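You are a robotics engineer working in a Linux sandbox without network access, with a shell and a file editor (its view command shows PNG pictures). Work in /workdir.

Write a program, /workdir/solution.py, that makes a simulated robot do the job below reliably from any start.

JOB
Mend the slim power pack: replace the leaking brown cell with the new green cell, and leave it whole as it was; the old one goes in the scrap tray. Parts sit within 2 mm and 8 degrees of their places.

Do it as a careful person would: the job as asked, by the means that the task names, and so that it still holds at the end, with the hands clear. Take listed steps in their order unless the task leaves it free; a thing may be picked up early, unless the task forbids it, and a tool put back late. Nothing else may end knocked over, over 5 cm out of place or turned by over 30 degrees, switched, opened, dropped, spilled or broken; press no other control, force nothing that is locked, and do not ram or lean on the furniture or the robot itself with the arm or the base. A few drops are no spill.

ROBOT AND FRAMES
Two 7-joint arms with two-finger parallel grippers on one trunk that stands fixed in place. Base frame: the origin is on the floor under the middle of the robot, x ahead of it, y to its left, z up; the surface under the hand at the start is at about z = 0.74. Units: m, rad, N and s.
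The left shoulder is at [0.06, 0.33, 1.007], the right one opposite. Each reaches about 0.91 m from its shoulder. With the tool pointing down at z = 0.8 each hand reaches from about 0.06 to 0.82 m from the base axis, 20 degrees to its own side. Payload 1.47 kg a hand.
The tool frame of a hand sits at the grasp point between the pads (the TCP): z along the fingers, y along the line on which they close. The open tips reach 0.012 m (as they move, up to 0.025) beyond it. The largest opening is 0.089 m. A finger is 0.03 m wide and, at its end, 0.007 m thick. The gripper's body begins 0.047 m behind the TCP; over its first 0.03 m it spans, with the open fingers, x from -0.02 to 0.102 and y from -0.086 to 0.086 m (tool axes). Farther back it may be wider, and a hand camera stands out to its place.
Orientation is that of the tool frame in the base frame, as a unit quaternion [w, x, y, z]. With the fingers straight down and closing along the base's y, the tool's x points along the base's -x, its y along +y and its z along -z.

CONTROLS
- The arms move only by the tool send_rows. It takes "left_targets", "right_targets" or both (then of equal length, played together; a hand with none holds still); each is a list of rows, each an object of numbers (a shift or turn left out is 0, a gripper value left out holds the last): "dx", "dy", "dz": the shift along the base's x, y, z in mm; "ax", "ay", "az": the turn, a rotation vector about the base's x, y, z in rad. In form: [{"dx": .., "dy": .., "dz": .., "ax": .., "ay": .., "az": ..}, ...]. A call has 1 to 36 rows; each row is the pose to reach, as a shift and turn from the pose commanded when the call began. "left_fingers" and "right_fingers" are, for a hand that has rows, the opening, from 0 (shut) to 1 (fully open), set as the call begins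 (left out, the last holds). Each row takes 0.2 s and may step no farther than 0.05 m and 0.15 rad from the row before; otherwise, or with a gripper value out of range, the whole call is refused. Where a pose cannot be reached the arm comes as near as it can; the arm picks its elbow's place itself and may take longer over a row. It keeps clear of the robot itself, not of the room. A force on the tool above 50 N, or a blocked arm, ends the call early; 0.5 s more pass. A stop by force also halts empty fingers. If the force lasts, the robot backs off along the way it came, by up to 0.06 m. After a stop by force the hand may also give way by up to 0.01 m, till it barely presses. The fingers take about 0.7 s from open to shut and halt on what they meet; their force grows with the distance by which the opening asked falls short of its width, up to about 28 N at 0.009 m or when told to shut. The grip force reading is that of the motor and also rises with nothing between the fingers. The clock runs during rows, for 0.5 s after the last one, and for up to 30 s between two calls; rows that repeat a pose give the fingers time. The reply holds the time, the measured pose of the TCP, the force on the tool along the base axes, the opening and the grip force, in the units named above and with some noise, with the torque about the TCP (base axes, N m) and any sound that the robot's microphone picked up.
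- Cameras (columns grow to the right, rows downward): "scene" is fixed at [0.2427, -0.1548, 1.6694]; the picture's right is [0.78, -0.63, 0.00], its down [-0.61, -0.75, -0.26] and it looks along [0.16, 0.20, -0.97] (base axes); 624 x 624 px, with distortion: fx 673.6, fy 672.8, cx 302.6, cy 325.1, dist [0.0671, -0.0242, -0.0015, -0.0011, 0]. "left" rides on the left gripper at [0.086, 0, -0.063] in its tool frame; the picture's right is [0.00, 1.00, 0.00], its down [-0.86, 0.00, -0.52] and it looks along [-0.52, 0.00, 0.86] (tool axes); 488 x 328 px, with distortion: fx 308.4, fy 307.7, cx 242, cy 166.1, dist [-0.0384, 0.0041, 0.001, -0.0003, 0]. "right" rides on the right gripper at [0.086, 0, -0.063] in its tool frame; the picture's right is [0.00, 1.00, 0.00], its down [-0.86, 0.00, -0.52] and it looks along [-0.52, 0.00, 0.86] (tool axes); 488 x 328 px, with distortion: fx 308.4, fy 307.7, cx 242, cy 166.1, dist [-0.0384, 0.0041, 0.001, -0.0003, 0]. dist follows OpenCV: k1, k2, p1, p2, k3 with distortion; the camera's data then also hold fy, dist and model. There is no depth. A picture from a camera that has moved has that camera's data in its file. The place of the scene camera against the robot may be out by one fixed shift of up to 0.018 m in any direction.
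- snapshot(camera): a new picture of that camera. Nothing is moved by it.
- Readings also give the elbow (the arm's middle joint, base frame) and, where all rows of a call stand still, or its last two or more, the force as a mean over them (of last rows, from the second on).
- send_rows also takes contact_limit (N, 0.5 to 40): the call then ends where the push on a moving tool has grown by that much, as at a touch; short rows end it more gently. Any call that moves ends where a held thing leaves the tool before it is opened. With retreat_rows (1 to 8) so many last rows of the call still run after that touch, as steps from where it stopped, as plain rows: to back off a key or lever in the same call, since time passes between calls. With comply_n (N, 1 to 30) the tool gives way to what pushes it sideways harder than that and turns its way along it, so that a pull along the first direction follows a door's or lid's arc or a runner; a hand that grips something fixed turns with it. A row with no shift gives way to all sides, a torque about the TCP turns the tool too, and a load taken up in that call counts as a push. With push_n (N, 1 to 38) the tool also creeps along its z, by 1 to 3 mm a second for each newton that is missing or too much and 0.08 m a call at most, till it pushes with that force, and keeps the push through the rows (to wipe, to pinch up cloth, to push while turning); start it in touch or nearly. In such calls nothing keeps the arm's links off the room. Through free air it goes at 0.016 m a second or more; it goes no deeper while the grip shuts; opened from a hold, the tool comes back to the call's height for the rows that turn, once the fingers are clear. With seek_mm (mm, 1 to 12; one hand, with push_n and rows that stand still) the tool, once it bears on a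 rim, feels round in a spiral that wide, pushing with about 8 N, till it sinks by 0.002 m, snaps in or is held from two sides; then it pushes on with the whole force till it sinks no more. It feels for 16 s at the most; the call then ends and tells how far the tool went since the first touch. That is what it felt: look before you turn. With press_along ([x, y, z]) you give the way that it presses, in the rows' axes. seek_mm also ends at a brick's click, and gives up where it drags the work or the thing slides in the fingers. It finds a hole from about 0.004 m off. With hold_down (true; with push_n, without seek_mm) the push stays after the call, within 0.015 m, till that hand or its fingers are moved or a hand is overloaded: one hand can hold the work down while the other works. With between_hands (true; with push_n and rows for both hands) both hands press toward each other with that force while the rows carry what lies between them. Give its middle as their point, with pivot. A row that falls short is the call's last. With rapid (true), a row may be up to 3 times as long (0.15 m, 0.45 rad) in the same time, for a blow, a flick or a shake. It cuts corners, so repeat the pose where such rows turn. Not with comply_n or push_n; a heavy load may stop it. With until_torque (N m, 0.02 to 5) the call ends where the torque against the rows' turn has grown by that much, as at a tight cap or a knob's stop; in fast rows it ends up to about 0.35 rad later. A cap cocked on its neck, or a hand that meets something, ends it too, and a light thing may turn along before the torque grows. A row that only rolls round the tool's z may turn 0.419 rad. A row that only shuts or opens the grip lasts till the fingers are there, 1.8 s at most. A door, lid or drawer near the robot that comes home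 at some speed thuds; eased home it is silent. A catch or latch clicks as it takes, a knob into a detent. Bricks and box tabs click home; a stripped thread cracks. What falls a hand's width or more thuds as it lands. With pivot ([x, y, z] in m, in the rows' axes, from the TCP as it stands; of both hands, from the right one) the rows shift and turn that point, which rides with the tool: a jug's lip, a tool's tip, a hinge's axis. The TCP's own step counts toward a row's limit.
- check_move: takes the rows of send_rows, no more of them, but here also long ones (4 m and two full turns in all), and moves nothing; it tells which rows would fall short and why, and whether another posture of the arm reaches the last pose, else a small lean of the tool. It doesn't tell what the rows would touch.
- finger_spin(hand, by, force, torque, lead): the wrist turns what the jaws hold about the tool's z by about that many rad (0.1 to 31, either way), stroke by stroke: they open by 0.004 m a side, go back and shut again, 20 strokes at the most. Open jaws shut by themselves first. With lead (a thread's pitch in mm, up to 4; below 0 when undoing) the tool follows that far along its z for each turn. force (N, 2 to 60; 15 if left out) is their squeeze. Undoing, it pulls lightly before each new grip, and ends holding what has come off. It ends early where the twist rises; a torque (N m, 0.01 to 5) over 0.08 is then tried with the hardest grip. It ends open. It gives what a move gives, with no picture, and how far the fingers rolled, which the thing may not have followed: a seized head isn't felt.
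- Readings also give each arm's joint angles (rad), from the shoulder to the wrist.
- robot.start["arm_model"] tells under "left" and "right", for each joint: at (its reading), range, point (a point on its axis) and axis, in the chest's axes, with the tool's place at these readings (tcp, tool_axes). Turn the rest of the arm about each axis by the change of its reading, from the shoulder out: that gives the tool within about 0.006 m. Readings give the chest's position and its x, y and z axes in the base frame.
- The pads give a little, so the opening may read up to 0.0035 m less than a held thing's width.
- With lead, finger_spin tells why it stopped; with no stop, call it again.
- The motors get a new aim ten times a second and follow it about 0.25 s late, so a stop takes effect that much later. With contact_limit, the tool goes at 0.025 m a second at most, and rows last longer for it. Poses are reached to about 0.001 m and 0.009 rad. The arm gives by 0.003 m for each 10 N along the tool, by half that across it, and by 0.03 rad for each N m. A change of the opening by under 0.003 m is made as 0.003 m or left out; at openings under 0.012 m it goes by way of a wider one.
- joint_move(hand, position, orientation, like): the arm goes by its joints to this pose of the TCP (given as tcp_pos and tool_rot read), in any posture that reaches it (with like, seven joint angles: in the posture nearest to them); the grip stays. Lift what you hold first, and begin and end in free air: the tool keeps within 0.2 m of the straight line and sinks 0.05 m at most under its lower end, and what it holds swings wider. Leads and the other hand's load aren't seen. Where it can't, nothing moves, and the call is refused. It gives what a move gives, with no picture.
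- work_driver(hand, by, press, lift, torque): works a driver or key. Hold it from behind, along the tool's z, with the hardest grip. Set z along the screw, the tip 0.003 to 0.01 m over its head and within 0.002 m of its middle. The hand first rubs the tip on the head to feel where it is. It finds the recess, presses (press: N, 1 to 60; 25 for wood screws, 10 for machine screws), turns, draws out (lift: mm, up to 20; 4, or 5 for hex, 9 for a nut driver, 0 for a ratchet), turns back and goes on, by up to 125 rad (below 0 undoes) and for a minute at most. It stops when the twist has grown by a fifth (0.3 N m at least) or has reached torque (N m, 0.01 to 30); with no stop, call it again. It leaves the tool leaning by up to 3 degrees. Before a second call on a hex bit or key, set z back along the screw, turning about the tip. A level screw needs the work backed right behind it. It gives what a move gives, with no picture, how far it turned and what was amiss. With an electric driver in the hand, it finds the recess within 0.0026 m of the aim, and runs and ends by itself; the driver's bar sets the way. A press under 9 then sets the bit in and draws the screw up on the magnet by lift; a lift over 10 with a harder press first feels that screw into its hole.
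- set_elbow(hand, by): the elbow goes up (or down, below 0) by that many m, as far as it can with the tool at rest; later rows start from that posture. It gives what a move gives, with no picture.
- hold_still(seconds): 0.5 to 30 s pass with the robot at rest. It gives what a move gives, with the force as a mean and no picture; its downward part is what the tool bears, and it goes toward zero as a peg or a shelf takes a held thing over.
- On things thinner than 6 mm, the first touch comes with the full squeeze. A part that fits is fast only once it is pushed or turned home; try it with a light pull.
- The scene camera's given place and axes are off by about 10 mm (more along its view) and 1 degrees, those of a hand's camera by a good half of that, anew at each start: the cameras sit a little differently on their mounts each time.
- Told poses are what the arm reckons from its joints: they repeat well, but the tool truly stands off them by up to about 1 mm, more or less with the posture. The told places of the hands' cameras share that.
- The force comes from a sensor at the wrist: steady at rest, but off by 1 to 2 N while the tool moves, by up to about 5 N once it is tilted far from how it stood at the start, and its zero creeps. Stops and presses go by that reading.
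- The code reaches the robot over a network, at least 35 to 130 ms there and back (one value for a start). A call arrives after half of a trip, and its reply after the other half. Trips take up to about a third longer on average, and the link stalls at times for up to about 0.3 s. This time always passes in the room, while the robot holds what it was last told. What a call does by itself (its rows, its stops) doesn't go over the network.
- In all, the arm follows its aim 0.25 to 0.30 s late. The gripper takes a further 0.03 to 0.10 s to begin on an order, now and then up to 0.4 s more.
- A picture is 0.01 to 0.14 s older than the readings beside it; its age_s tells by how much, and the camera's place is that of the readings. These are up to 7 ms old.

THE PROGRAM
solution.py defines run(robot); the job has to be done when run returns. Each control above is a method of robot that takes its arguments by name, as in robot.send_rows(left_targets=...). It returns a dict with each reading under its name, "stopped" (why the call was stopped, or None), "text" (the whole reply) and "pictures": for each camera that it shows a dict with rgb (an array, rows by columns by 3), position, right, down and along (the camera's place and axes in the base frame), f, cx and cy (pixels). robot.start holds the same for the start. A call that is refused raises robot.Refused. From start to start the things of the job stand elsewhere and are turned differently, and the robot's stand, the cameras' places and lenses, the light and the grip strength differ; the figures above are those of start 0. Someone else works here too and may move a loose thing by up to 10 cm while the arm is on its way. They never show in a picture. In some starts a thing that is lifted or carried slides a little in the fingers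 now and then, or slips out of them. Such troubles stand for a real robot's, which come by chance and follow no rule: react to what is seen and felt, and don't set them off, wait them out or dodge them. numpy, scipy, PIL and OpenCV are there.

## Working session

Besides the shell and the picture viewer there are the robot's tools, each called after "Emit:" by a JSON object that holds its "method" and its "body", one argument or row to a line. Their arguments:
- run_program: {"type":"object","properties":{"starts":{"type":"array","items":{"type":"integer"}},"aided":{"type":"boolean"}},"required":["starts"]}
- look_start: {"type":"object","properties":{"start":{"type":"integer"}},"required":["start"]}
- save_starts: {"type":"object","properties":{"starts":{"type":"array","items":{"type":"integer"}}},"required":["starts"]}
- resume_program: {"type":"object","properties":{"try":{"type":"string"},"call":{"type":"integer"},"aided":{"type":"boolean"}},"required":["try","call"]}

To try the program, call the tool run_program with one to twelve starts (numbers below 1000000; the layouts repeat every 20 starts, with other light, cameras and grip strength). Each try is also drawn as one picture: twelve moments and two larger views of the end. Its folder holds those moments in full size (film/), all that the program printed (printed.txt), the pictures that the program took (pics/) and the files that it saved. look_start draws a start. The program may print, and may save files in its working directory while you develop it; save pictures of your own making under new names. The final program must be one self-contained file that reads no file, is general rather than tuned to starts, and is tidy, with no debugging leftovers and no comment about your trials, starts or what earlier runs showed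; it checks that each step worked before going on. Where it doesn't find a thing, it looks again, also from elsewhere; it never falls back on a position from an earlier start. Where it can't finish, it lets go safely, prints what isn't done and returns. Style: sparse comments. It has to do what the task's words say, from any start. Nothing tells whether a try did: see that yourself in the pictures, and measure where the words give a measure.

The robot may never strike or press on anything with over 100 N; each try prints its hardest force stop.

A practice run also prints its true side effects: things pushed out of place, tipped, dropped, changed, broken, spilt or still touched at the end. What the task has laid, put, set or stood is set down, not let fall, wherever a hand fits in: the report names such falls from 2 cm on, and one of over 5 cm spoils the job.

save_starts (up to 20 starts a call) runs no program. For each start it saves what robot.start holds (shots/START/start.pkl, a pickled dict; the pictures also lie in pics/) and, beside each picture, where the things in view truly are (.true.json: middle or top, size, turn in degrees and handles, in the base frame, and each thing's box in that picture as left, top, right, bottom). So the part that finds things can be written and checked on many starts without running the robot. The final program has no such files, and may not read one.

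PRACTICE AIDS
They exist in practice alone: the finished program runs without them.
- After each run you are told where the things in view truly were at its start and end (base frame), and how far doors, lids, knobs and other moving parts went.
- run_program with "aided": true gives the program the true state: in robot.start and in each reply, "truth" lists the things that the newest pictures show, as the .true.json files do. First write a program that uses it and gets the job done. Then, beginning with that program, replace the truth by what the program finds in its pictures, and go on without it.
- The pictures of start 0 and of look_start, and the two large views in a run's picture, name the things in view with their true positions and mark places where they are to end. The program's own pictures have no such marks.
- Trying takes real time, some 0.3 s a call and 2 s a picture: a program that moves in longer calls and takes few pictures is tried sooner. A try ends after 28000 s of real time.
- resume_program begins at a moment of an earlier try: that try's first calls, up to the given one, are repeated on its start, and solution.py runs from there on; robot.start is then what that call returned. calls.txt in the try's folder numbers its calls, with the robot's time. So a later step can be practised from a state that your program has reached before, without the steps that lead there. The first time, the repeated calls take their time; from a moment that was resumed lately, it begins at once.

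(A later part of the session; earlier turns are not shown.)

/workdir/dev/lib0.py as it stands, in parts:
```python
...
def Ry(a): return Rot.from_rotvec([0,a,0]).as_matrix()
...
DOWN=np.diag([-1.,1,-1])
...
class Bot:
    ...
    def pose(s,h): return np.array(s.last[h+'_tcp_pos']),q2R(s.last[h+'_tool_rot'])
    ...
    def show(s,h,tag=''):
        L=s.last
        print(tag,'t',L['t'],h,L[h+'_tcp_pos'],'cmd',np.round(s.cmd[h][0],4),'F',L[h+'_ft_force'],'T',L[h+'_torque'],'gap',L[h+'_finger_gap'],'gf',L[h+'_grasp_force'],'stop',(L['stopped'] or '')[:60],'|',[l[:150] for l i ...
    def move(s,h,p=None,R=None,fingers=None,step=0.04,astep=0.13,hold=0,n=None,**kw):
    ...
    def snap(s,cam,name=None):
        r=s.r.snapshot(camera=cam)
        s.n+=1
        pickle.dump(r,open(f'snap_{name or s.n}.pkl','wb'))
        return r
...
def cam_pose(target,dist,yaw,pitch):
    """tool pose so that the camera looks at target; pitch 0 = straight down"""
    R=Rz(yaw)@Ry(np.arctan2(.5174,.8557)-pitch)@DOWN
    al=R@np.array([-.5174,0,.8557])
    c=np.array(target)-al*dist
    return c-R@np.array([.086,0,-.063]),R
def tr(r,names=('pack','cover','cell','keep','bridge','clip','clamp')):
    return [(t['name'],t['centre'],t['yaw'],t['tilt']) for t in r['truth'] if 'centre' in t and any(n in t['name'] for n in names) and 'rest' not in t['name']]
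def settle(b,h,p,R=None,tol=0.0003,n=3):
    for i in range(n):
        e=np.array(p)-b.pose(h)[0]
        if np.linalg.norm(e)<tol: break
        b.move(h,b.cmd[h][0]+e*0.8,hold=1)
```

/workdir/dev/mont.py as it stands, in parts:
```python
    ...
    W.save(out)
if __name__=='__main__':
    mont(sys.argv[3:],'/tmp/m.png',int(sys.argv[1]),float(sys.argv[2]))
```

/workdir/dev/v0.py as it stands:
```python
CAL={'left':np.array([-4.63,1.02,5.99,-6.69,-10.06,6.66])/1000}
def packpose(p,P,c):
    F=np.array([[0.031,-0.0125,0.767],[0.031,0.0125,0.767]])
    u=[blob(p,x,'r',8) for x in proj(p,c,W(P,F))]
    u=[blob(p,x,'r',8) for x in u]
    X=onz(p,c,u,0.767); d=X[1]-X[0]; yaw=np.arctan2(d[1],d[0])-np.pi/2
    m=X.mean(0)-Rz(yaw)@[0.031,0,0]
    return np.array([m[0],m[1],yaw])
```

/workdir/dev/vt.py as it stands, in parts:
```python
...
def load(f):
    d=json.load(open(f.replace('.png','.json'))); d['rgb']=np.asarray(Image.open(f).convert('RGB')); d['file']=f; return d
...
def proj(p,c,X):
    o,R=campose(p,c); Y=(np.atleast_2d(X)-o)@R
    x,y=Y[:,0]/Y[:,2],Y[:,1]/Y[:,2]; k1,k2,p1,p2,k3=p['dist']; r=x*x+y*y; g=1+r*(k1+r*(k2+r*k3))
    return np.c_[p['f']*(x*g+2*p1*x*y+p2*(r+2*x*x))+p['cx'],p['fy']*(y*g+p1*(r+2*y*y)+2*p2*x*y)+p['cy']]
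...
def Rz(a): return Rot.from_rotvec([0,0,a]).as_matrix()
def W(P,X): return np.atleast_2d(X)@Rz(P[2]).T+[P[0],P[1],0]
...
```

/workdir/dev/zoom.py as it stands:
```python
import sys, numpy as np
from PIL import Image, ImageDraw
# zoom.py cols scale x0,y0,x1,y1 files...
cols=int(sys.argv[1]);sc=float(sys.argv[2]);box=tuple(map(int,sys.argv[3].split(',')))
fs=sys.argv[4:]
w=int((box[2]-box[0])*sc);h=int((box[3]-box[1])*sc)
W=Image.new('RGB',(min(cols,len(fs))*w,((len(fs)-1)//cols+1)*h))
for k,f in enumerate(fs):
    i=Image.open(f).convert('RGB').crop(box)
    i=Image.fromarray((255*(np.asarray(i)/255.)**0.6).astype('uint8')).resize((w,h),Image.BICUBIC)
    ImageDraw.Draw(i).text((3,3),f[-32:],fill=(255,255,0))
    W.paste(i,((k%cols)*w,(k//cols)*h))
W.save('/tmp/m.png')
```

View /tmp/m.png

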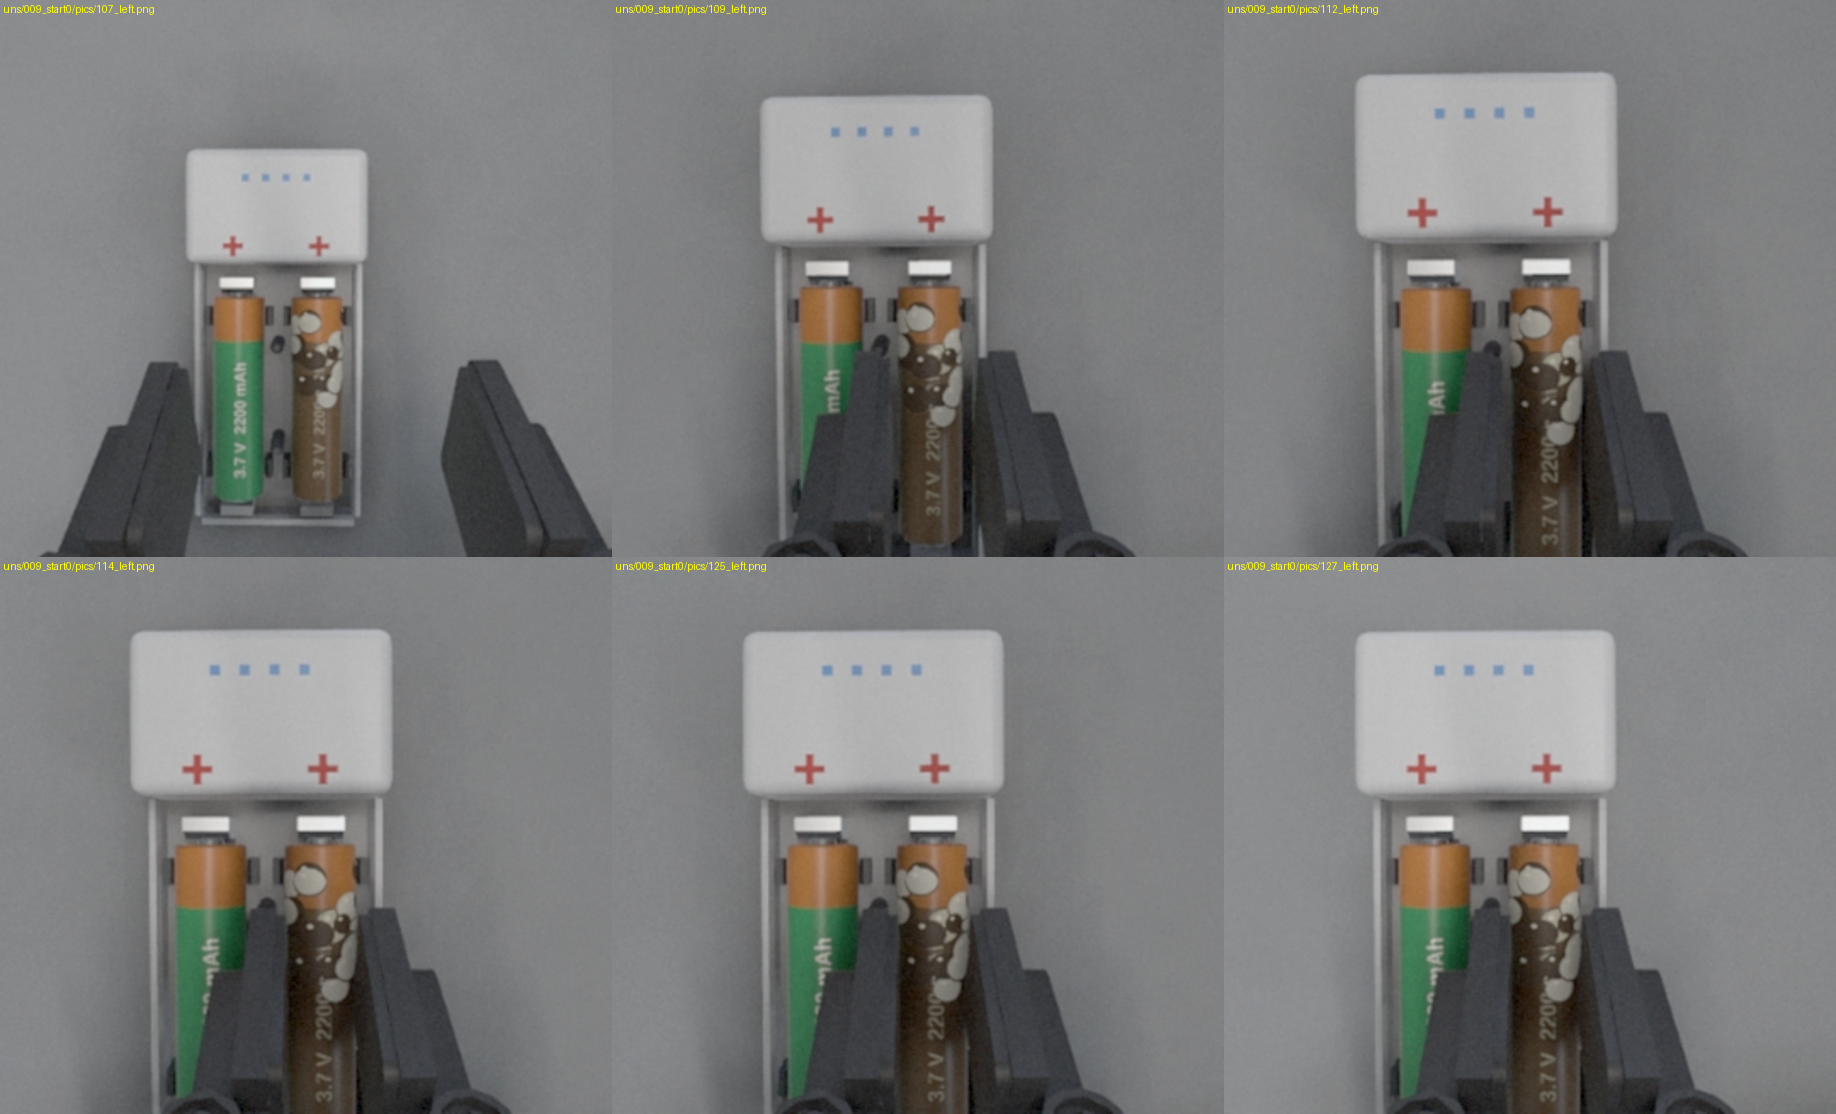

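```bash
cd /workdir; cat > dev/e9.py <<'EOF'
def run(robot):
    robot.start=robot.hold_still(seconds=0.5)
    b=Bot(robot)
    P=np.array([0.4807,-0.1578,-97.4*D])
    T=30*D
    tipc=np.array([-0.0138,0,0.0248])
    def at(x,y,z): 
        R=Rz(P[2]+np.pi)@Ry(T)@DOWN
        return W(P,[x,y,z])[0]-R@tipc,R
    def where():
        p,R=b.pose('left'); return np.round((p+R@tipc-[P[0],P[1],0])@Rz(P[2])*1000,1)
    Rr=Rz(P[2]+np.pi)@Ry(-25*D)@DOWN
    p=W(P,[0.047,0,0.767])[0]-Rr@np.array([0.0138,0,0.0243])
    b.move('right',p+[0,0,0.06],Rr,fingers=0)
    b.move('right',p+[0,0,0.005]); b.show('right')
    b.move('right',p+[0,0,-0.008],step=0.002,contact_limit=3); b.show('right')
    b.move('right',hold=8,push_n=15,hold_down=True,press_along=[0,0,-1]); b.show('right')
    b.move('left',*at(-0.0205,-0.0125,0.766),fingers=0.205,hold=3);settle(b,'left',at(-0.0205,-0.0125,0.766)[0]);b.show('left')
    P=packpose(b.snap('left')['pictures']['left'],P,CAL['left']);print(P[:2],P[2]/D)
    b.move('left',*at(-0.0205,-0.0125,0.766));settle(b,'left',at(-0.0205,-0.0125,0.766)[0]);b.snap('left')
    b.move('left',b.cmd['left'][0]-[0,0,0.02],step=0.001,contact_limit=3);print(where())
    b.move('left',fingers=0.0,hold=4); b.show('left');print(tr(b.snap('left'),('pack','brown')))
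    p=b.cmd['left'][0]
    for k in range(1,13):
        b.move('left',p+[0,0,k*0.001],hold=2); print(where(),b.last['left_ft_force'],b.last['left_finger_gap'],b.last['right_ft_force'],'heard' in b.last['text'],tr(b.snap('left'),('pack','brown')))
    b.move('left',p+[0,0,0.04],hold=2); b.show('left');print(tr(b.snap('left'),('pack','brown')))
    b.move('left',p+[0,0,0.012],hold=2)
    for k in range(10,-5,-1):
        b.move('left',p+[0,0,k*0.001],hold=2); print(where(),b.last['left_ft_force'],b.last['left_finger_gap'],[l for l in b.last['text'].split('\n') if 'heard' in l],tr(b.snap('left'),('brown',)))
EOF
cat dev/lib0.py dev/vt.py dev/v0.py dev/e9.py > solution.py
```

```text
(no output)
```

Emit:
{"method": "resume_program", "body": {
  "try": "runs/009_start0",
  "call": 88,
  "aided": true
}}

```text
start 0: the program ran to its end; ended at 149 s after 73 calls; force stops 0; side effects: w bank is still touched; w bank cell old is still touched; picture: runs/010_start0/film.png
truly, at the start (base frame, m): slim power pack middle [0.481, -0.161, 0.753], turned -98.0 degrees; green cell middle [0.392, 0.181, 0.748], turned 97.0 degrees; cell cover middle [0.483, -0.144, 0.757], turned -98.0 degrees; w scrap top [0.368, -0.013, 0.744], turned 3.0 degrees; scrap tray middle [0.368, -0.013, 0.755], turned 3.0 degrees; cell rest middle [0.475, 0.15, 0.75], turned -90.0 degrees; leaflet middle [0.725, 0.043, 0.873], turned -82.0 degrees; ink refill middle [0.455, -0.6, 0.797], turned -90.0 degrees
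truly, at the end (base frame, m): slim power pack middle [0.482, -0.158, 0.753], turned -97.0 degrees; cell clamp middle [0.56, -0.001, 0.746], turned -95.0 degrees; green cell middle [0.496, -0.144, 0.752], turned -97.0 degrees; green cell middle [0.392, 0.181, 0.748], turned 97.0 degrees; cell cover middle [0.49, -0.001, 0.75], turned -95.0 degrees; leaking brown cell middle [0.471, -0.141, 0.752], turned -97.0 degrees; w scrap top [0.368, -0.013, 0.744], turned 3.0 degrees; scrap tray middle [0.368, -0.013, 0.755], turned 3.0 degrees; cell rest middle [0.475, 0.15, 0.75], turned -90.0 degrees; leaflet middle [0.725, 0.043, 0.873], turned -82.0 degrees
016 [-2.8, 1.1, 14.9] False [('slim power pack', [0.482, -0.158, 0.753], -97.0, 0), ('leaking brown cell', [0.471, -0.141, 0.761], -97.0, 1)]
[-20.9 -12.9 762.2] [-0.2, -0.2, -0.1] 0.016 [-2.9, 1.1, 15.0] False [('slim power pack', [0.482, -0.158, 0.753], -97.0, 0), ('leaking brown cell', [0.47, -0.141, 0.762], -97.0, 1)]
[-20.3 -12.6 763.2] [-0.1, 0.5, 0.1] 0.016 [-2.7, 1.0, 14.9] False [('slim power pack', [0.482, -0.158, 0.753], -97.0, 0), ('leaking brown cell', [0.471, -0.142, 0.763], -97.0, 1)]
[-20.3 -12.5 764.1] [0.3, -0.1, -0.3] 0.016 [-2.8, 1.1, 14.8] False [('slim power pack', [0.482, -0.158, 0.753], -97.0, 0), ('leaking brown cell', [0.471, -0.142, 0.764], -97.0, 1)]
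 t 128.3 left [0.4712, -0.1346, 0.8208] cmd [ 0.4714 -0.1345  0.8207] F [0.0, 0.1, -0.1] T [0.0, 0.03, -0.01] gap 0.016 gf 27.9 stop  | []
[('slim power pack', [0.482, -0.158, 0.753], -97.0, 0), ('leaking brown cell', [0.471, -0.141, 0.792], -97.0, 1)]
[-21.  -13.1 762.3] [0.1, -0.1, 0.2] 0.016 [] [('leaking brown cell', [0.47, -0.141, 0.762], -96.0, 2)]
[-20.6 -12.7 761.2] [0.0, 0.4, 0.1] 0.016 [] [('leaking brown cell', [0.471, -0.142, 0.761], -96.0, 2)]
[-20.4 -12.8 760.5] [0.2, 0.2, 0.1] 0.016 [] [('leaking brown cell', [0.47, -0.141, 0.76], -96.0, 2)]
[-21.1 -12.7 759.4] [0.1, -0.2, 0.0] 0.016 [] [('leaking brown cell', [0.471, -0.141, 0.759], -96.0, 2)]
[-21.2 -12.7 758.4] [0.1, -0.2, 0.0] 0.016 [] [('leaking brown cell', [0.47, -0.141, 0.758], -96.0, 2)]
[-21.2 -12.7 757.4] [0.1, 0.5, 0.4] 0.016 [] [('leaking brown cell', [0.471, -0.141, 0.757], -96.0, 2)]
[-21.1 -12.7 756.3] [-0.2, 0.0, 0.2] 0.016 [] [('leaking brown cell', [0.47, -0.141, 0.756], -96.0, 2)]
[-21.2 -12.9 755.3] [0.1, -0.1, 0.3] 0.016 [] [('leaking brown cell', [0.47, -0.141, 0.755], -96.0, 1)]
[-20.9 -12.9 754.3] [0.3, 0.0, 0.2] 0.016 [] [('leaking brown cell', [0.47, -0.141, 0.754], -96.0, 1)]
[-21.1 -12.8 753.7] [1.0, -0.1, 0.4] 0.016 [] [('leaking brown cell', [0.47, -0.141, 0.753], -96.0, 1)]
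[-21.1 -12.6 753.1] [1.1, 0.2, 1.1] 0.016 [] [('leaking brown cell', [0.471, -0.141, 0.753], -96.0, 1)]
[-21.2 -12.6 752.3] [0.6, 0.3, 3.2] 0.016 [] [('leaking brown cell', [0.471, -0.141, 0.752], -96.0, 0)]
[-21.1 -12.6 752.3] [0.2, 0.9, 4.2] 0.016 [] [('leaking brown cell', [0.471, -0.141, 0.752], -96.0, 0)]
[-21.1 -12.6 752.3] [-0.3, 1.5, 5.9] 0.016 [] [('leaking brown cell', [0.471, -0.141, 0.752], -96.0, 0)]
[-21.1 -12.6 752.3] [-0.7, 2.2, 7.7] 0.016 [] [('leaking brown cell', [0.471, -0.141, 0.752], -97.0, 0)]
```

```bash
cd /workdir; head -22 runs/010*/printed.txt | cut -c1-300| sed 's/slim power //;s/leaking //'; python3 dev/zoom.py 3 1.7 70,0,430,328 $(ls runs/010*/pics/*png | tail -n 31 | sed -n '2p;16p;31p')
```

```text
 t 95.4 right [0.4754, -0.2014, 0.8003] cmd [ 0.4749 -0.2022  0.7999] F [0.6, 1.1, 0.3] T [-0.19, 0.06, 0.02] gap 0.0 gf 22.8 stop  | []
 t 96.9 right [0.4751, -0.2018, 0.795] cmd [ 0.4751 -0.2018  0.795 ] F [0.8, 0.9, 0.5] T [-0.15, 0.12, 0.05] gap 0.0 gf 22.7 stop stopped in row 5 (right hand): the force on the tool changed | []
 t 99.3 right [0.4764, -0.2015, 0.7947] cmd [ 0.4751 -0.2018  0.795 ] F [-2.9, 1.1, 15.1] T [-0.22, 0.18, 0.02] gap 0.0 gf 21.9 stop  | []
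 t 101.7 left [0.4708, -0.1356, 0.7944] cmd [ 0.4709 -0.1351  0.7935] F [0.1, 0.2, 0.1] T [-0.03, 0.04, -0.02] gap 0.0176 gf 0.1 stop  | []
[ 0.4814039  -0.15743584] -96.29323890336154
[-21.3 -12.5 752.3]
 t 111.7 left [0.4721, -0.1344, 0.7807] cmd [ 0.4714 -0.1345  0.7807] F [2.6, -0.7, 0.4] T [-0.01, 0.0, 0.0] gap 0.016 gf 27.7 stop  | []
[('pack', [0.482, -0.158, 0.753], -97.0, 0), ('brown cell', [0.471, -0.141, 0.752], -97.0, 0)]
[-21.4 -11.8 752.3] [2.7, -0.1, 0.2] 0.016 [-2.9, 1.3, 15.1] False [('pack', [0.482, -0.158, 0.753], -97.0, 0), ('brown cell', [0.471, -0.141, 0.752], -97.0, 0)]
[-21.4 -11.9 752.4] [3.1, -0.8, -1.3] 0.016 [-2.9, 1.1, 15.2] False [('pack', [0.482, -0.158, 0.753], -97.0, 0), ('brown cell', [0.471, -0.141, 0.752], -97.0, 0)]
[-21.2 -12.6 755.8] [0.3, 0.1, 0.0] 0.016 [-2.9, 0.9, 15.1] True [('pack', [0.482, -0.158, 0.753], -97.0, 0), ('brown cell', [0.471, -0.141, 0.755], -97.0, 1)]
[-21.2 -12.5 756.7] [0.3, 0.4, -0.5] 0.016 [-2.7, 1.1, 14.9] False [('pack', [0.482, -0.158, 0.753], -97.0, 0), ('brown cell', [0.471, -0.141, 0.756], -97.0, 1)]
[-21.2 -12.5 756.7] [0.3, 0.4, -0.4] 0.016 [-2.8, 1.1, 14.9] False [('pack', [0.482, -0.158, 0.753], -97.0, 0), ('brown cell', [0.471, -0.141, 0.756], -97.0, 1)]
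[-21.4 -12.7 757.5] [0.3, 0.2, -0.2] 0.016 [-2.8, 1.1, 15.0] False [('pack', [0.482, -0.158, 0.753], -97.0, 0), ('brown cell', [0.471, -0.141, 0.757], -97.0, 1)]
[-21.1 -12.  758.6] [0.1, 0.4, 0.1] 0.016 [-2.8, 1.1, 14.9] False [('pack', [0.482, -0.158, 0.753], -97.0, 0), ('brown cell', [0.471, -0.141, 0.758], -97.0, 1)]
[-20.8 -12.4 760.2] [0.1, 0.4, 0.1] 0.016 [-2.7, 1.1, 14.9] False [('pack', [0.482, -0.158, 0.753], -97.0, 0), ('brown cell', [0.471, -0.141, 0.76], -97.0, 1)]
[-20.8 -12.6 761. ] [-0.1, 0.2, 0.0] 0.016 [-2.8, 1.1, 14.9] False [('pack', [0.482, -0.158, 0.753], -97.0, 0), ('brown cell', [0.471, -0.141, 0.761], -97.0, 1)]
[-20.9 -12.9 762.2] [-0.2, -0.2, -0.1] 0.016 [-2.9, 1.1, 15.0] False [('pack', [0.482, -0.158, 0.753], -97.0, 0), ('brown cell', [0.47, -0.141, 0.762], -97.0, 1)]
[-20.3 -12.6 763.2] [-0.1, 0.5, 0.1] 0.016 [-2.7, 1.0, 14.9] False [('pack', [0.482, -0.158, 0.753], -97.0, 0), ('brown cell', [0.471, -0.142, 0.763], -97.0, 1)]
[-20.3 -12.5 764.1] [0.3, -0.1, -0.3] 0.016 [-2.8, 1.1, 14.8] False [('pack', [0.482, -0.158, 0.753], -97.0, 0), ('brown cell', [0.471, -0.142, 0.764], -97.0, 1)]
 t 128.3 left [0.4712, -0.1346, 0.8208] cmd [ 0.4714 -0.1345  0.8207] F [0.0, 0.1, -0.1] T [0.0, 0.03, -0.01] gap 0.016 gf 27.9 stop  | []
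[('pack', [0.482, -0.158, 0.753], -97.0, 0), ('brown cell', [0.471, -0.141, 0.792], -97.0, 1)]
```

View /tmp/m.png

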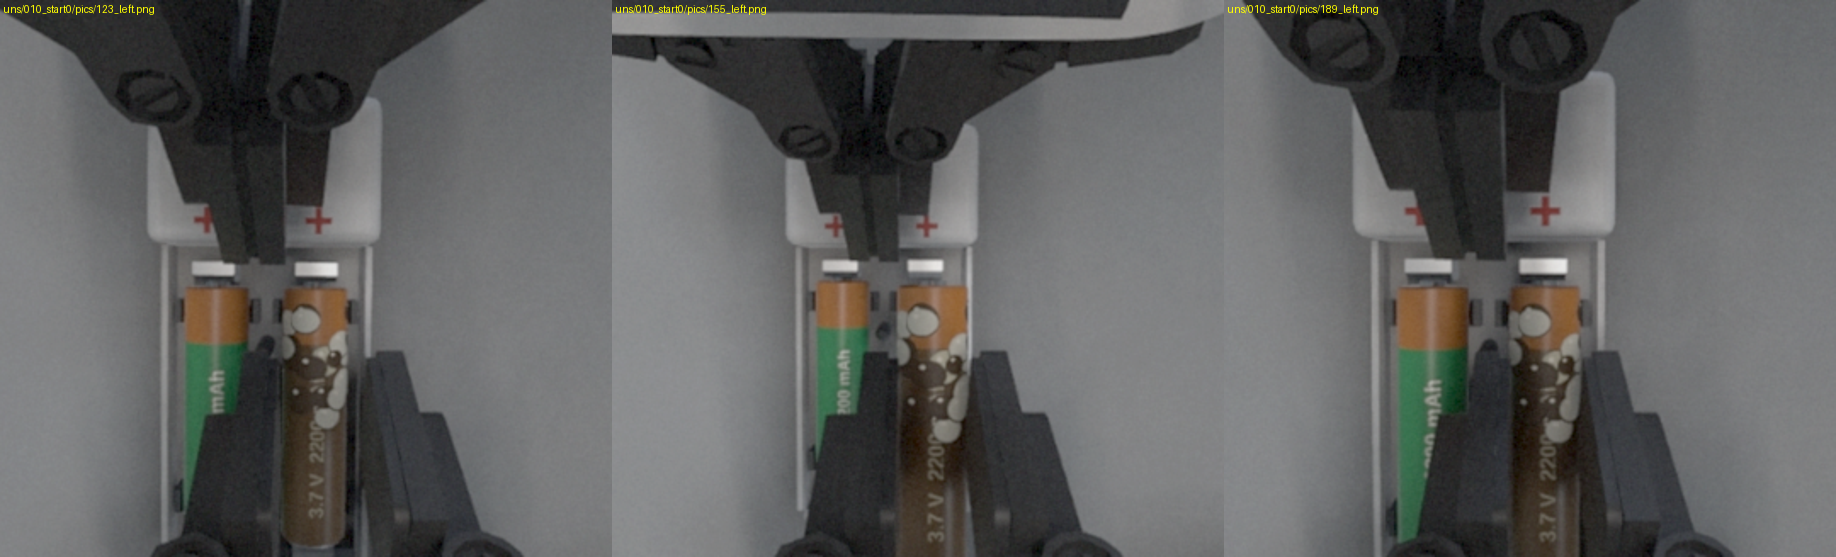

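```bash
cd /workdir; cat > dev/e10.py <<'EOF'
def run(robot):
    robot.start=robot.hold_still(seconds=0.5)
    b=Bot(robot)
    P=np.array([0.4816,-0.1574,-97*D])
    T=30*D
    tipc=np.array([-0.0138,0,0.0248])
    def at(x,y,z,P_=None): 
        Q=P if P_ is None else P_
        R=Rz(Q[2]+np.pi)@Ry(T)@DOWN
        return W(Q,[x,y,z])[0]-R@tipc,R
    def where():
        p,R=b.pose('left'); return np.round((p+R@tipc-[P[0],P[1],0])@Rz(P[2])*1000,1)
    def rep(*n): print(where(),b.last['left_ft_force'],b.last['left_finger_gap'],[l for l in b.last['text'].split('\n') if 'heard' in l],[t[1:] for t in tr(b.snap('left'),n)])
    b.move('left',*at(-0.021,-0.0125,0.7535));b.move('left',fingers=0.22,hold=3);rep('brown')
    b.move('left',*at(-0.021,-0.0125,0.77),step=0.004);b.move('left',*at(-0.017,-0.0125,0.765),fingers=0,hold=3);rep('brown')
    p=b.cmd['left'][0]
    for k in range(3,14):
        b.move('left',p-[0,0,k*0.001],hold=2);rep('brown')
    b.move('left',*at(-0.017,0,0.80),fingers=0.6,hold=2)
    b.move('right',b.cmd['right'][0]+[0,0,0.03]); b.move('right',[0.36,-0.42,0.95])
    P=packpose(b.snap('left')['pictures']['left'],P,CAL['left']);print(P[:2],P[2]/D)
    Q=np.array([0.56,-0.001,-95*D])
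    b.move('left',*at(0,0,0.80,Q),fingers=0.6); b.snap('left')
    b.move('left',*at(-0.004,0,0.7435,Q)); settle(b,'left',at(-0.004,0,0.7435,Q)[0]);b.snap('left')
    b.move('left',fingers=0.3,hold=4);rep('clamp')
    b.move('left',*at(0,0,0.79,Q));b.move('left',*at(-0.021,0,0.79));b.move('left',*at(-0.021,0,0.768));settle(b,'left',at(-0.021,0,0.768)[0]);rep('clamp')
    p=b.cmd['left'][0]
    for k in range(2,16,1):
        b.move('left',p-[0,0,k*0.001],hold=1);rep('clamp')
        if b.last['left_ft_force'][2]>8: break
EOF
cat dev/lib0.py dev/vt.py dev/v0.py dev/e10.py > solution.py; tail -n 1 runs/010*/calls.txt
```

```text
161 148.9 s snapshot
```

Emit:
{"method": "resume_program", "body": {
  "try": "runs/010_start0",
  "call": 160,
  "aided": true
}}

```text
start 0: the program ran to its end; ended at 197 s after 65 calls; force stops 0; side effects: w bank clamp is still touched; picture: runs/011_start0/film.png
truly, at the start (base frame, m): slim power pack middle [0.481, -0.161, 0.753], turned -98.0 degrees; green cell middle [0.392, 0.181, 0.748], turned 97.0 degrees; cell cover middle [0.483, -0.144, 0.757], turned -98.0 degrees; w scrap top [0.368, -0.013, 0.744], turned 3.0 degrees; scrap tray middle [0.368, -0.013, 0.755], turned 3.0 degrees; cell rest middle [0.475, 0.15, 0.75], turned -90.0 degrees; leaflet middle [0.725, 0.043, 0.873], turned -82.0 degrees; ink refill middle [0.455, -0.6, 0.797], turned -90.0 degrees
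truly, at the end (base frame, m): slim power pack middle [0.482, -0.158, 0.753], turned -97.0 degrees; cell clamp middle [0.484, -0.141, 0.766], turned -97.0 degrees; green cell middle [0.496, -0.144, 0.752], turned -97.0 degrees; green cell middle [0.392, 0.181, 0.748], turned 97.0 degrees; cell cover middle [0.49, -0.001, 0.75], turned -95.0 degrees; leaking brown cell middle [0.471, -0.141, 0.752], turned -97.0 degrees; w scrap top [0.368, -0.013, 0.744], turned 3.0 degrees; scrap tray middle [0.368, -0.013, 0.755], turned 3.0 degrees; cell rest middle [0.475, 0.15, 0.75], turned -90.0 degrees; leaflet middle [0.725, 0.043, 0.873], turned -82.0 degrees
[-20.9 -13.  752.5] [0.6, 0.1, 0.4] 0.0195 [] [([0.471, -0.141, 0.752], -97.0, 0)]
[-16.8 -11.9 762.1] [-0.3, 2.6, 2.4] 0.0 [] [([0.471, -0.141, 0.752], -97.0, 0)]
[-16.8 -11.5 760.6] [-0.6, 3.4, 4.5] 0.0 [] [([0.471, -0.141, 0.752], -97.0, 0)]
[-16.7 -11.7 760.4] [-0.3, 3.9, 6.5] 0.0 [] [([0.471, -0.141, 0.752], -97.0, 1)]
[-16.4 -10.9 760.4] [-0.6, 4.8, 8.2] 0.0 [] [([0.471, -0.141, 0.752], -97.0, 2)]
[-16.6 -10.4 760.3] [-0.8, 5.1, 9.6] 0.0 [] [([0.471, -0.141, 0.752], -97.0, 3)]
[-16.6 -10.2 760.3] [-0.8, 4.4, 10.5] 0.0 [] [([0.471, -0.141, 0.752], -97.0, 3)]
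[-16.6  -9.7 760.5] [-1.1, 4.9, 12.0] 0.0 [] [([0.472, -0.141, 0.752], -97.0, 6)]
[-16.5  -9.7 760.5] [-1.6, 5.5, 13.9] 0.0 ['heard: snap'] [([0.472, -0.141, 0.752], -97.0, 6)]
[-16.5  -9.7 760.4] [-2.2, 6.4, 15.7] 0.0 [] [([0.472, -0.141, 0.752], -97.0, 6)]
[-16.5  -9.7 760.4] [-2.9, 7.2, 17.4] 0.0 [] [([0.472, -0.141, 0.752], -97.0, 6)]
[-16.5  -9.7 760.4] [-3.4, 8.1, 19.1] 0.0 [] [([0.472, -0.141, 0.752], -97.0, 6)]
[-16.5  -9.6 760.4] [-3.9, 8.9, 20.7] 0.0 [] [([0.472, -0.141, 0.752], -97.0, 6)]
[ 0.48123767 -0.15721621] -96.89063624003319
[-168.6   59.1  743.9] [-0.1, 0.2, 0.6] 0.04 [] [([0.56, -0.001, 0.746], -95.0, 0)]
[-2.090e+01  1.000e-01  7.685e+02] [-0.2, 0.4, 0.2] 0.04 [] [([0.483, -0.14, 0.77], -97.0, 1)]
[-2.130e+01  1.000e-01  7.659e+02] [0.2, 0.4, 0.6] 0.04 [] [([0.483, -0.14, 0.768], -97.0, 1)]
[-21.3  -0.  765. ] [-0.1, 0.4, 0.4] 0.04 [] [([0.483, -0.14, 0.767], -97.0, 1)]
[-21.2  -0.  764.6] [-0.1, 0.1, 1.4] 0.04 [] [([0.483, -0.14, 0.766], -97.0, 1)]
[-2.120e+01  1.000e-01  7.645e+02] [-0.5, 0.4, 3.0] 0.04 [] [([0.483, -0.14, 0.766], -97.0, 1)]
[-2.110e+01  2.000e-01  7.645e+02] [-0.8, 0.7, 4.6] 0.04 [] [([0.484, -0.14, 0.766], -97.0, 1)]
[-2.090e+01  4.000e-01  7.645e+02] [-1.1, 1.2, 6.0] 0.04 [] [([0.484, -0.14, 0.766], -97.0, 0)]
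[-2.080e+01  7.000e-01  7.645e+02] [-0.6, 0.7, 6.9] 0.04 [] [([0.484, -0.14, 0.766], -97.0, 0)]
[-2.080e+01  7.000e-01  7.645e+02] [-1.0, 1.3, 8.7] 0.04 [] [([0.484, -0.141, 0.766], -97.0, 0)]
```

```bash
cd /workdir; head -14 runs/011*/printed.txt | cut -c1-300;tail -n 1 runs/011*/calls.txt; ls runs/011*/pics/*png | wc -l
```

```text
[-20.9 -13.  752.5] [0.6, 0.1, 0.4] 0.0195 [] [([0.471, -0.141, 0.752], -97.0, 0)]
[-16.8 -11.9 762.1] [-0.3, 2.6, 2.4] 0.0 [] [([0.471, -0.141, 0.752], -97.0, 0)]
[-16.8 -11.5 760.6] [-0.6, 3.4, 4.5] 0.0 [] [([0.471, -0.141, 0.752], -97.0, 0)]
[-16.7 -11.7 760.4] [-0.3, 3.9, 6.5] 0.0 [] [([0.471, -0.141, 0.752], -97.0, 1)]
[-16.4 -10.9 760.4] [-0.6, 4.8, 8.2] 0.0 [] [([0.471, -0.141, 0.752], -97.0, 2)]
[-16.6 -10.4 760.3] [-0.8, 5.1, 9.6] 0.0 [] [([0.471, -0.141, 0.752], -97.0, 3)]
[-16.6 -10.2 760.3] [-0.8, 4.4, 10.5] 0.0 [] [([0.471, -0.141, 0.752], -97.0, 3)]
[-16.6  -9.7 760.5] [-1.1, 4.9, 12.0] 0.0 [] [([0.472, -0.141, 0.752], -97.0, 6)]
[-16.5  -9.7 760.5] [-1.6, 5.5, 13.9] 0.0 ['heard: snap'] [([0.472, -0.141, 0.752], -97.0, 6)]
[-16.5  -9.7 760.4] [-2.2, 6.4, 15.7] 0.0 [] [([0.472, -0.141, 0.752], -97.0, 6)]
[-16.5  -9.7 760.4] [-2.9, 7.2, 17.4] 0.0 [] [([0.472, -0.141, 0.752], -97.0, 6)]
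[-16.5  -9.7 760.4] [-3.4, 8.1, 19.1] 0.0 [] [([0.472, -0.141, 0.752], -97.0, 6)]
[-16.5  -9.6 760.4] [-3.9, 8.9, 20.7] 0.0 [] [([0.472, -0.141, 0.752], -97.0, 6)]
[ 0.48123767 -0.15721621] -96.89063624003319
225 197.4 s snapshot
26
```

```bash
cd /workdir; cat > dev/ortho.py <<'EOF'
import sys; sys.path.insert(0,'dev')
from vt import *
CL=np.array([-4.63,1.02,5.99,-6.69,-10.06,6.66])/1000
exec(open('dev/v0.py').read())
def ortho(p,c,P,z,box=(-66,64,-32,32),s=12,grid=True):
    xs=np.arange(box[0]*s,box[1]*s)/s/1000; ys=-np.arange(-box[3]*s,-box[2]*s)/s/1000
    X,Y=np.meshgrid(xs,ys)
    uv=proj(p,c,W(P,np.c_[X.ravel(),Y.ravel(),np.full(X.size,z)])).reshape(*X.shape,2).astype('float32')
    im=cv2.remap(p['rgb'],uv[...,0],uv[...,1],cv2.INTER_CUBIC)
    im=(255*(im/255.)**0.65).astype('uint8')
    if grid:
        o=im.copy()
        for x in range(-(-box[0]//5)*5,box[1],5):
            u=(x-box[0])*s; cv2.line(o,(u,0),(u,im.shape[0]),(0,255,255),1)
            if x%10==0: cv2.putText(im,str(x),(u+2,12),0,0.45,(255,255,0),1);cv2.putText(o,str(x),(u+2,12),0,0.45,(255,255,0),1)
        for y in range(-(-box[2]//5)*5,box[3],5):
            v=(box[3]-y)*s; cv2.line(o,(0,v),(im.shape[1],v),(0,255,255),1)
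        im=cv2.addWeighted(im,0.75,o,0.25,0)
    return im
if __name__=='__main__':
    D=np.pi/180
    out=[]
    for f,z in[('runs/009_start0/pics/107_left.png',0.7604),('runs/005_start0/pics/050_left.png',0.7604)]:
        p=load(f); P=packpose(p,np.array([0.481,-0.158,-97.5*D]),CL); print(P)
        out.append(ortho(p,CL,P,z))
    Image.fromarray(np.vstack(out)).save('/tmp/m.png')
EOF
python3 dev/ortho.py
```

```text
[ 0.48070911 -0.15777909 -1.69985217]
[ 0.48209545 -0.15822345 -1.70662454]
```

View /tmp/m.png

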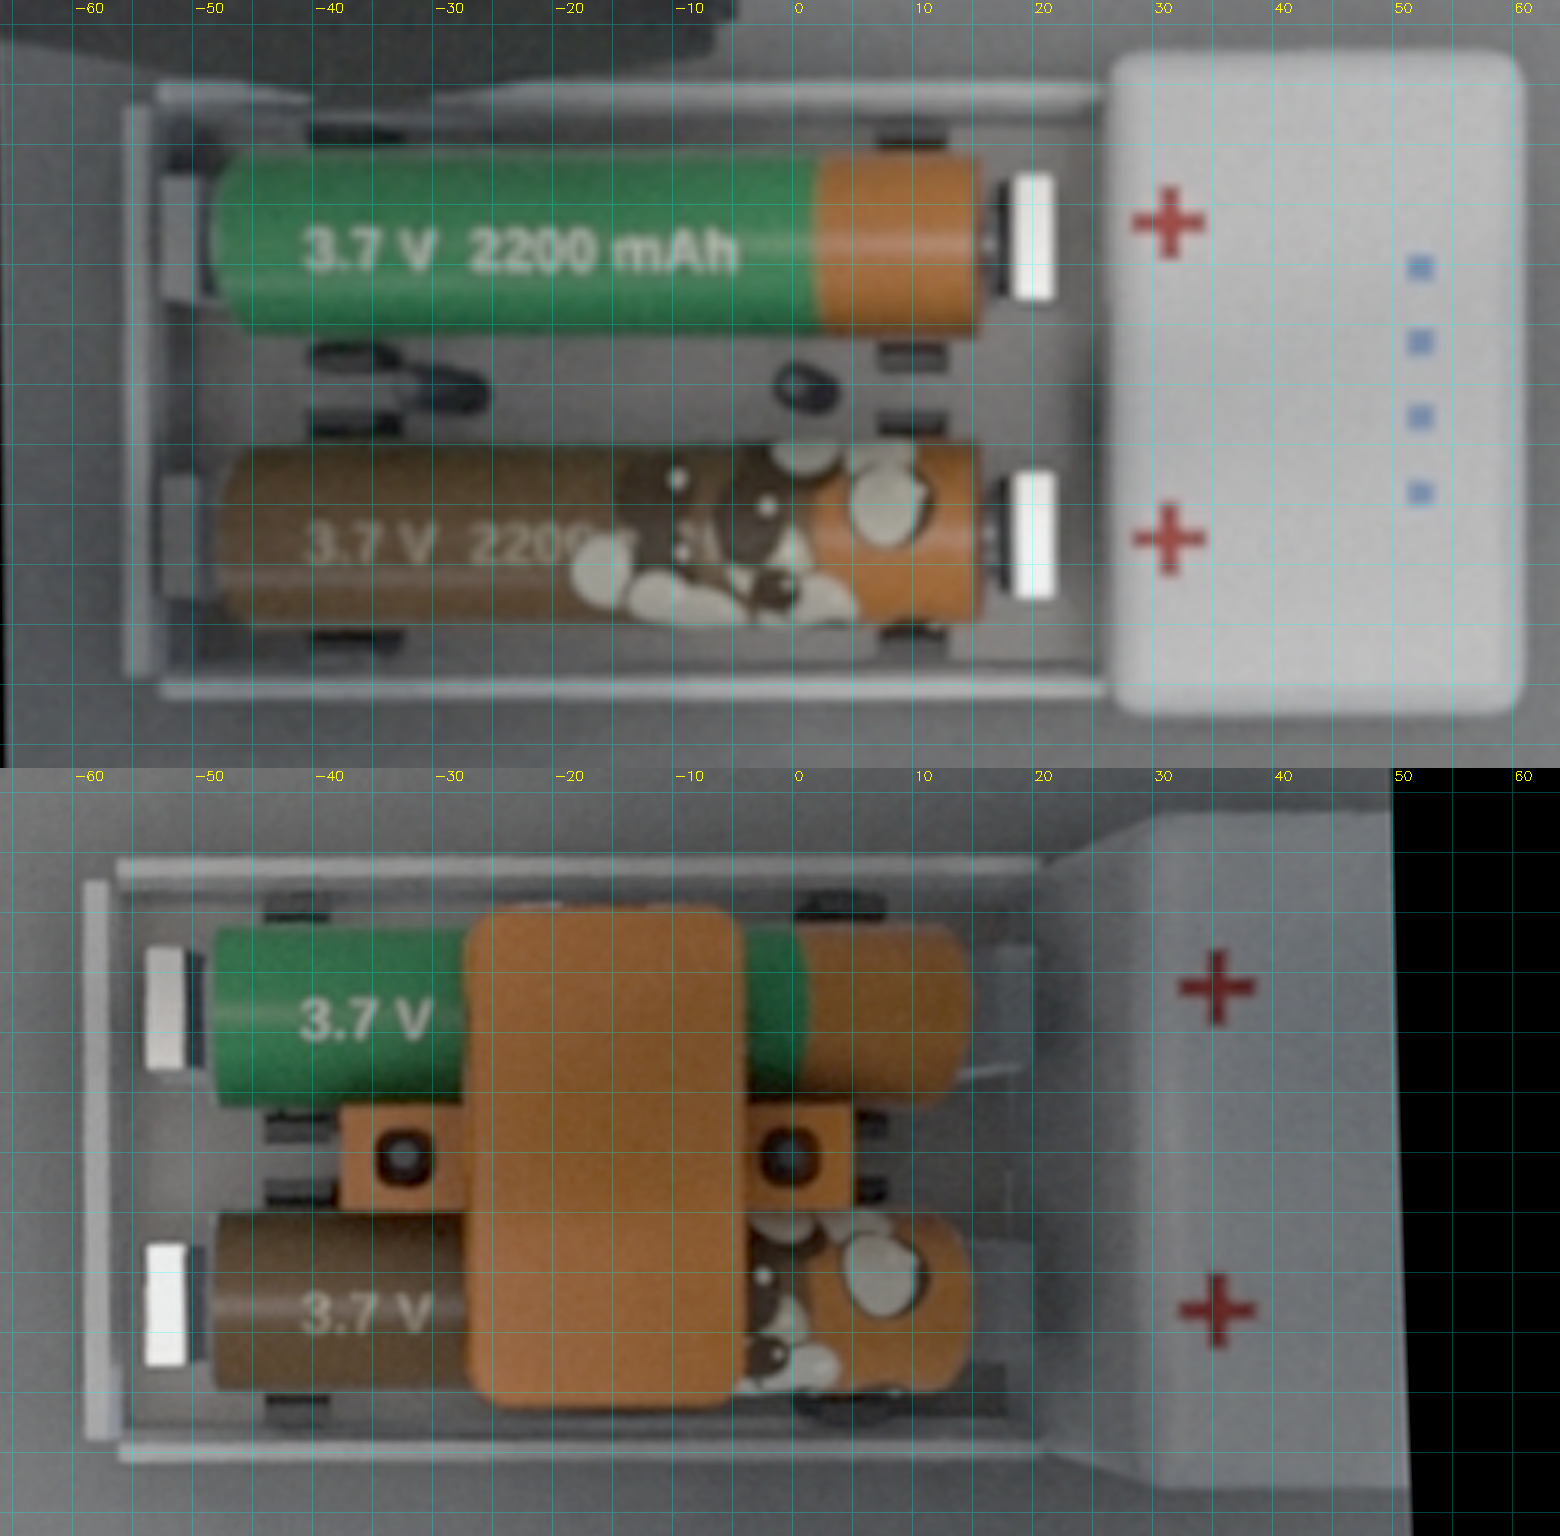

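```bash
cd /workdir; cat > dev/e11.py <<'EOF'
def run(robot):
    b=Bot(robot)
    b.move('right',[0.40,-0.40,1.0])
    b.move('left',[0.40,0.15,0.93],DOWN,fingers=0.0)
    p,R=cam_pose([0.40,0.15,1.03],0.42,90*D,90*D)
    b.move('right',p,R,fingers=1,hold=2); b.show('right'); b.snap('right'); b.show('left')
    b.move('left',R=Rz(90*D)@DOWN,hold=2); b.snap('right');b.show('left')
    b.move('left',fingers=0.7,hold=4); b.snap('right');b.show('left')
    for y in(0.3,0.0,-0.2):
        p,R=cam_pose([0.44,y,0.74],0.42,0,5*D)
        h='left' if y>-0.1 else 'right'
        if y==0.3: b.move('right',[0.40,-0.40,1.05],DOWN); b.move('left',R=DOWN)
        if h=='right': b.move('left',[0.4,0.3,1.05])
        b.move(h,p,R,fingers=1,hold=2); b.show(h); b.snap(h)
    print(robot.check_move(left_targets=[dict(dx=100,dy=-300,dz=-200),dict(dx=300,dy=-300,dz=-200)]))
    print(robot.check_move(left_targets=[dict(dx=0,dy=-480,dz=0)]))
    print(robot.check_move(left_targets=[dict(dx=0,dy=0,dz=-10)]))
EOF
cat dev/lib0.py dev/e11.py > solution.py
```

```text
(no output)
```

Emit:
{"method": "run_program", "body": {
  "starts": [0]
}}

```text
start 0: the program ran to its end; ended at 30 s after 20 calls; force stops 0; side effects: none; picture: runs/012_start0/film.png
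truly, at the start (base frame, m): slim power pack middle [0.481, -0.161, 0.753], turned -98.0 degrees; green cell middle [0.392, 0.181, 0.748], turned 97.0 degrees; cell cover middle [0.483, -0.144, 0.757], turned -98.0 degrees; w scrap top [0.368, -0.013, 0.744], turned 3.0 degrees; scrap tray middle [0.368, -0.013, 0.755], turned 3.0 degrees; cell rest middle [0.475, 0.15, 0.75], turned -90.0 degrees; leaflet middle [0.725, 0.043, 0.873], turned -82.0 degrees; ink refill middle [0.455, -0.6, 0.797], turned -90.0 degrees
truly, at the end (base frame, m): slim power pack middle [0.481, -0.161, 0.753], turned -98.0 degrees; green cell middle [0.392, 0.181, 0.748], turned 97.0 degrees; cell cover middle [0.483, -0.144, 0.757], turned -98.0 degrees; w scrap top [0.368, -0.013, 0.744], turned 3.0 degrees; black charging insert middle [0.425, 0.405, 0.756], turned -107.0 degrees; brass thumb nut middle [0.535, 0.418, 0.755], turned 90.0 degrees; cell rest middle [0.475, 0.15, 0.75], turned -90.0 degrees; red mains insert middle [0.425, 0.49, 0.756], turned -102.0 degrees; nut board middle [0.535, 0.445, 0.747], turned -90.0 degrees; scrap tray middle [0.368, -0.013, 0.755], turned 3.0 degrees; leaflet middle [0.725, 0.043, 0.873], turned -82.0 degrees
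 t 6.6 right [0.3998, -0.1709, 1.0713] cmd [ 0.4    -0.1716  1.071 ] F [0.2, 2.3, 0.2] T [-0.23, -0.01, 0.02] gap 0.089 gf 0.2 stop  | []
 t 6.6 left [0.3997, 0.1499, 0.93] cmd [0.4  0.15 0.93] F [0.4, -0.2, 0.4] T [0.03, 0.06, 0.0] gap 0.0 gf 22.7 stop  | []
 t 10.3 left [0.3999, 0.15, 0.9301] cmd [0.4  0.15 0.93] F [0.2, -0.6, 0.4] T [0.08, 0.03, 0.0] gap 0.0 gf 22.7 stop  | []
 t 12.6 left [0.3999, 0.15, 0.9301] cmd [0.4  0.15 0.93] F [0.2, -0.5, 0.5] T [0.08, 0.03, 0.0] gap 0.0621 gf 0.1 stop  | []
 t 21.9 left [0.4535, 0.2998, 1.0639] cmd [0.4528 0.3    1.0639] F [-0.1, 0.0, 0.3] T [0.01, -0.03, 0.01] gap 0.089 gf 0.0 stop  | []
 t 24.6 left [0.4532, 0.0001, 1.0637] cmd [0.4528 0.     1.0639] F [0.1, 0.2, -0.3] T [-0.03, 0.04, 0.02] gap 0.089 gf 0.0 stop  | []
 t 29.4 right [0.4524, -0.1995, 1.0634] cmd [ 0.4528 -0.2     1.0639] F [-1.6, -0.1, 0.3] T [0.02, -0.24, 0.01] gap 0.089 gf 0.1 stop  | []
{'stopped': None, 'text': 'left hand would fall short: row 2 (row 2: the arm is stretched; short by 0.118 m and 0.0 rad; no clear posture reaches the last pose from here)', 'left hand would fall short': 'row 2 (row 2: the arm is stretched; short by 0.118 m and 0.0 rad; no clear posture reaches the last pose from here)', 'pictures': {}}
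{'stopped': None, 'text': 'left hand would fall short: row 1 (row 1: the arm would meet the other arm; short by 0.084 m and 0.0 rad; no clear posture reaches the last pose from here; it does with the tool turned by [-0.471, 0.0, 0.227] rad about the base axes)', 'left hand would fall short': 'row 1 (row 1: the arm would meet the other arm; short by 0.084 m and 0.0 rad; no clear posture reaches the last pose from here; it does with the tool turned by [-0.471, 0.0, 0.227] rad about the base axes)', 'pictures': {}}
{'stopped': None, 'text': 'every row is in reach', 'every row is in reach': '', 'pictures': {}}
```

```bash
cd /workdir; cat > /tmp/p.py <<'EOF'
import sys; sys.path.insert(0,'dev')
from vt import *
fs=sorted(glob.glob('runs/012*/pics/*png'))[3:]
out=[]
c=np.array([3.24,-0.05,10,-2.77,-1.81,11.77])/1000
for f in fs[:3]:
    p=load(f); s=2.2
    X,Z=np.meshgrid(np.arange(-140*s,140*s)/s/1000,-np.arange(-340*s,50*s)/s/1000)
    uv=proj(p,c,np.c_[0.4-X.ravel(),np.full(X.size,0.15),0.93+Z.ravel()]).reshape(*X.shape,2).astype('float32')
    im=cv2.remap(p['rgb'],uv[...,0],uv[...,1],cv2.INTER_CUBIC); im=(255*(im/255.)**0.65).astype('uint8');o=im.copy()
    for x in range(-140,140,20): cv2.line(o,(int((x+140)*s),0),(int((x+140)*s),2000),(255,0,0) if x==0 else (0,255,255),1)
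    for z in range(-40,340,20): cv2.line(o,(0,int((340-z)*s)),(2000,int((340-z)*s)),(255,0,0) if z%100==0 else (0,255,255),1)
    out.append(cv2.addWeighted(im,.7,o,.3,0))
a=np.hstack(out); b=np.hstack([load(f)['rgb'] for f in fs[3:]]); b=cv2.resize(b,(a.shape[1],int(b.shape[0]*a.shape[1]/b.shape[1])))
Image.fromarray(np.vstack([a,b])).save('/tmp/m.png')
EOF
python3 /tmp/p.py
```

```text
(no output)
```

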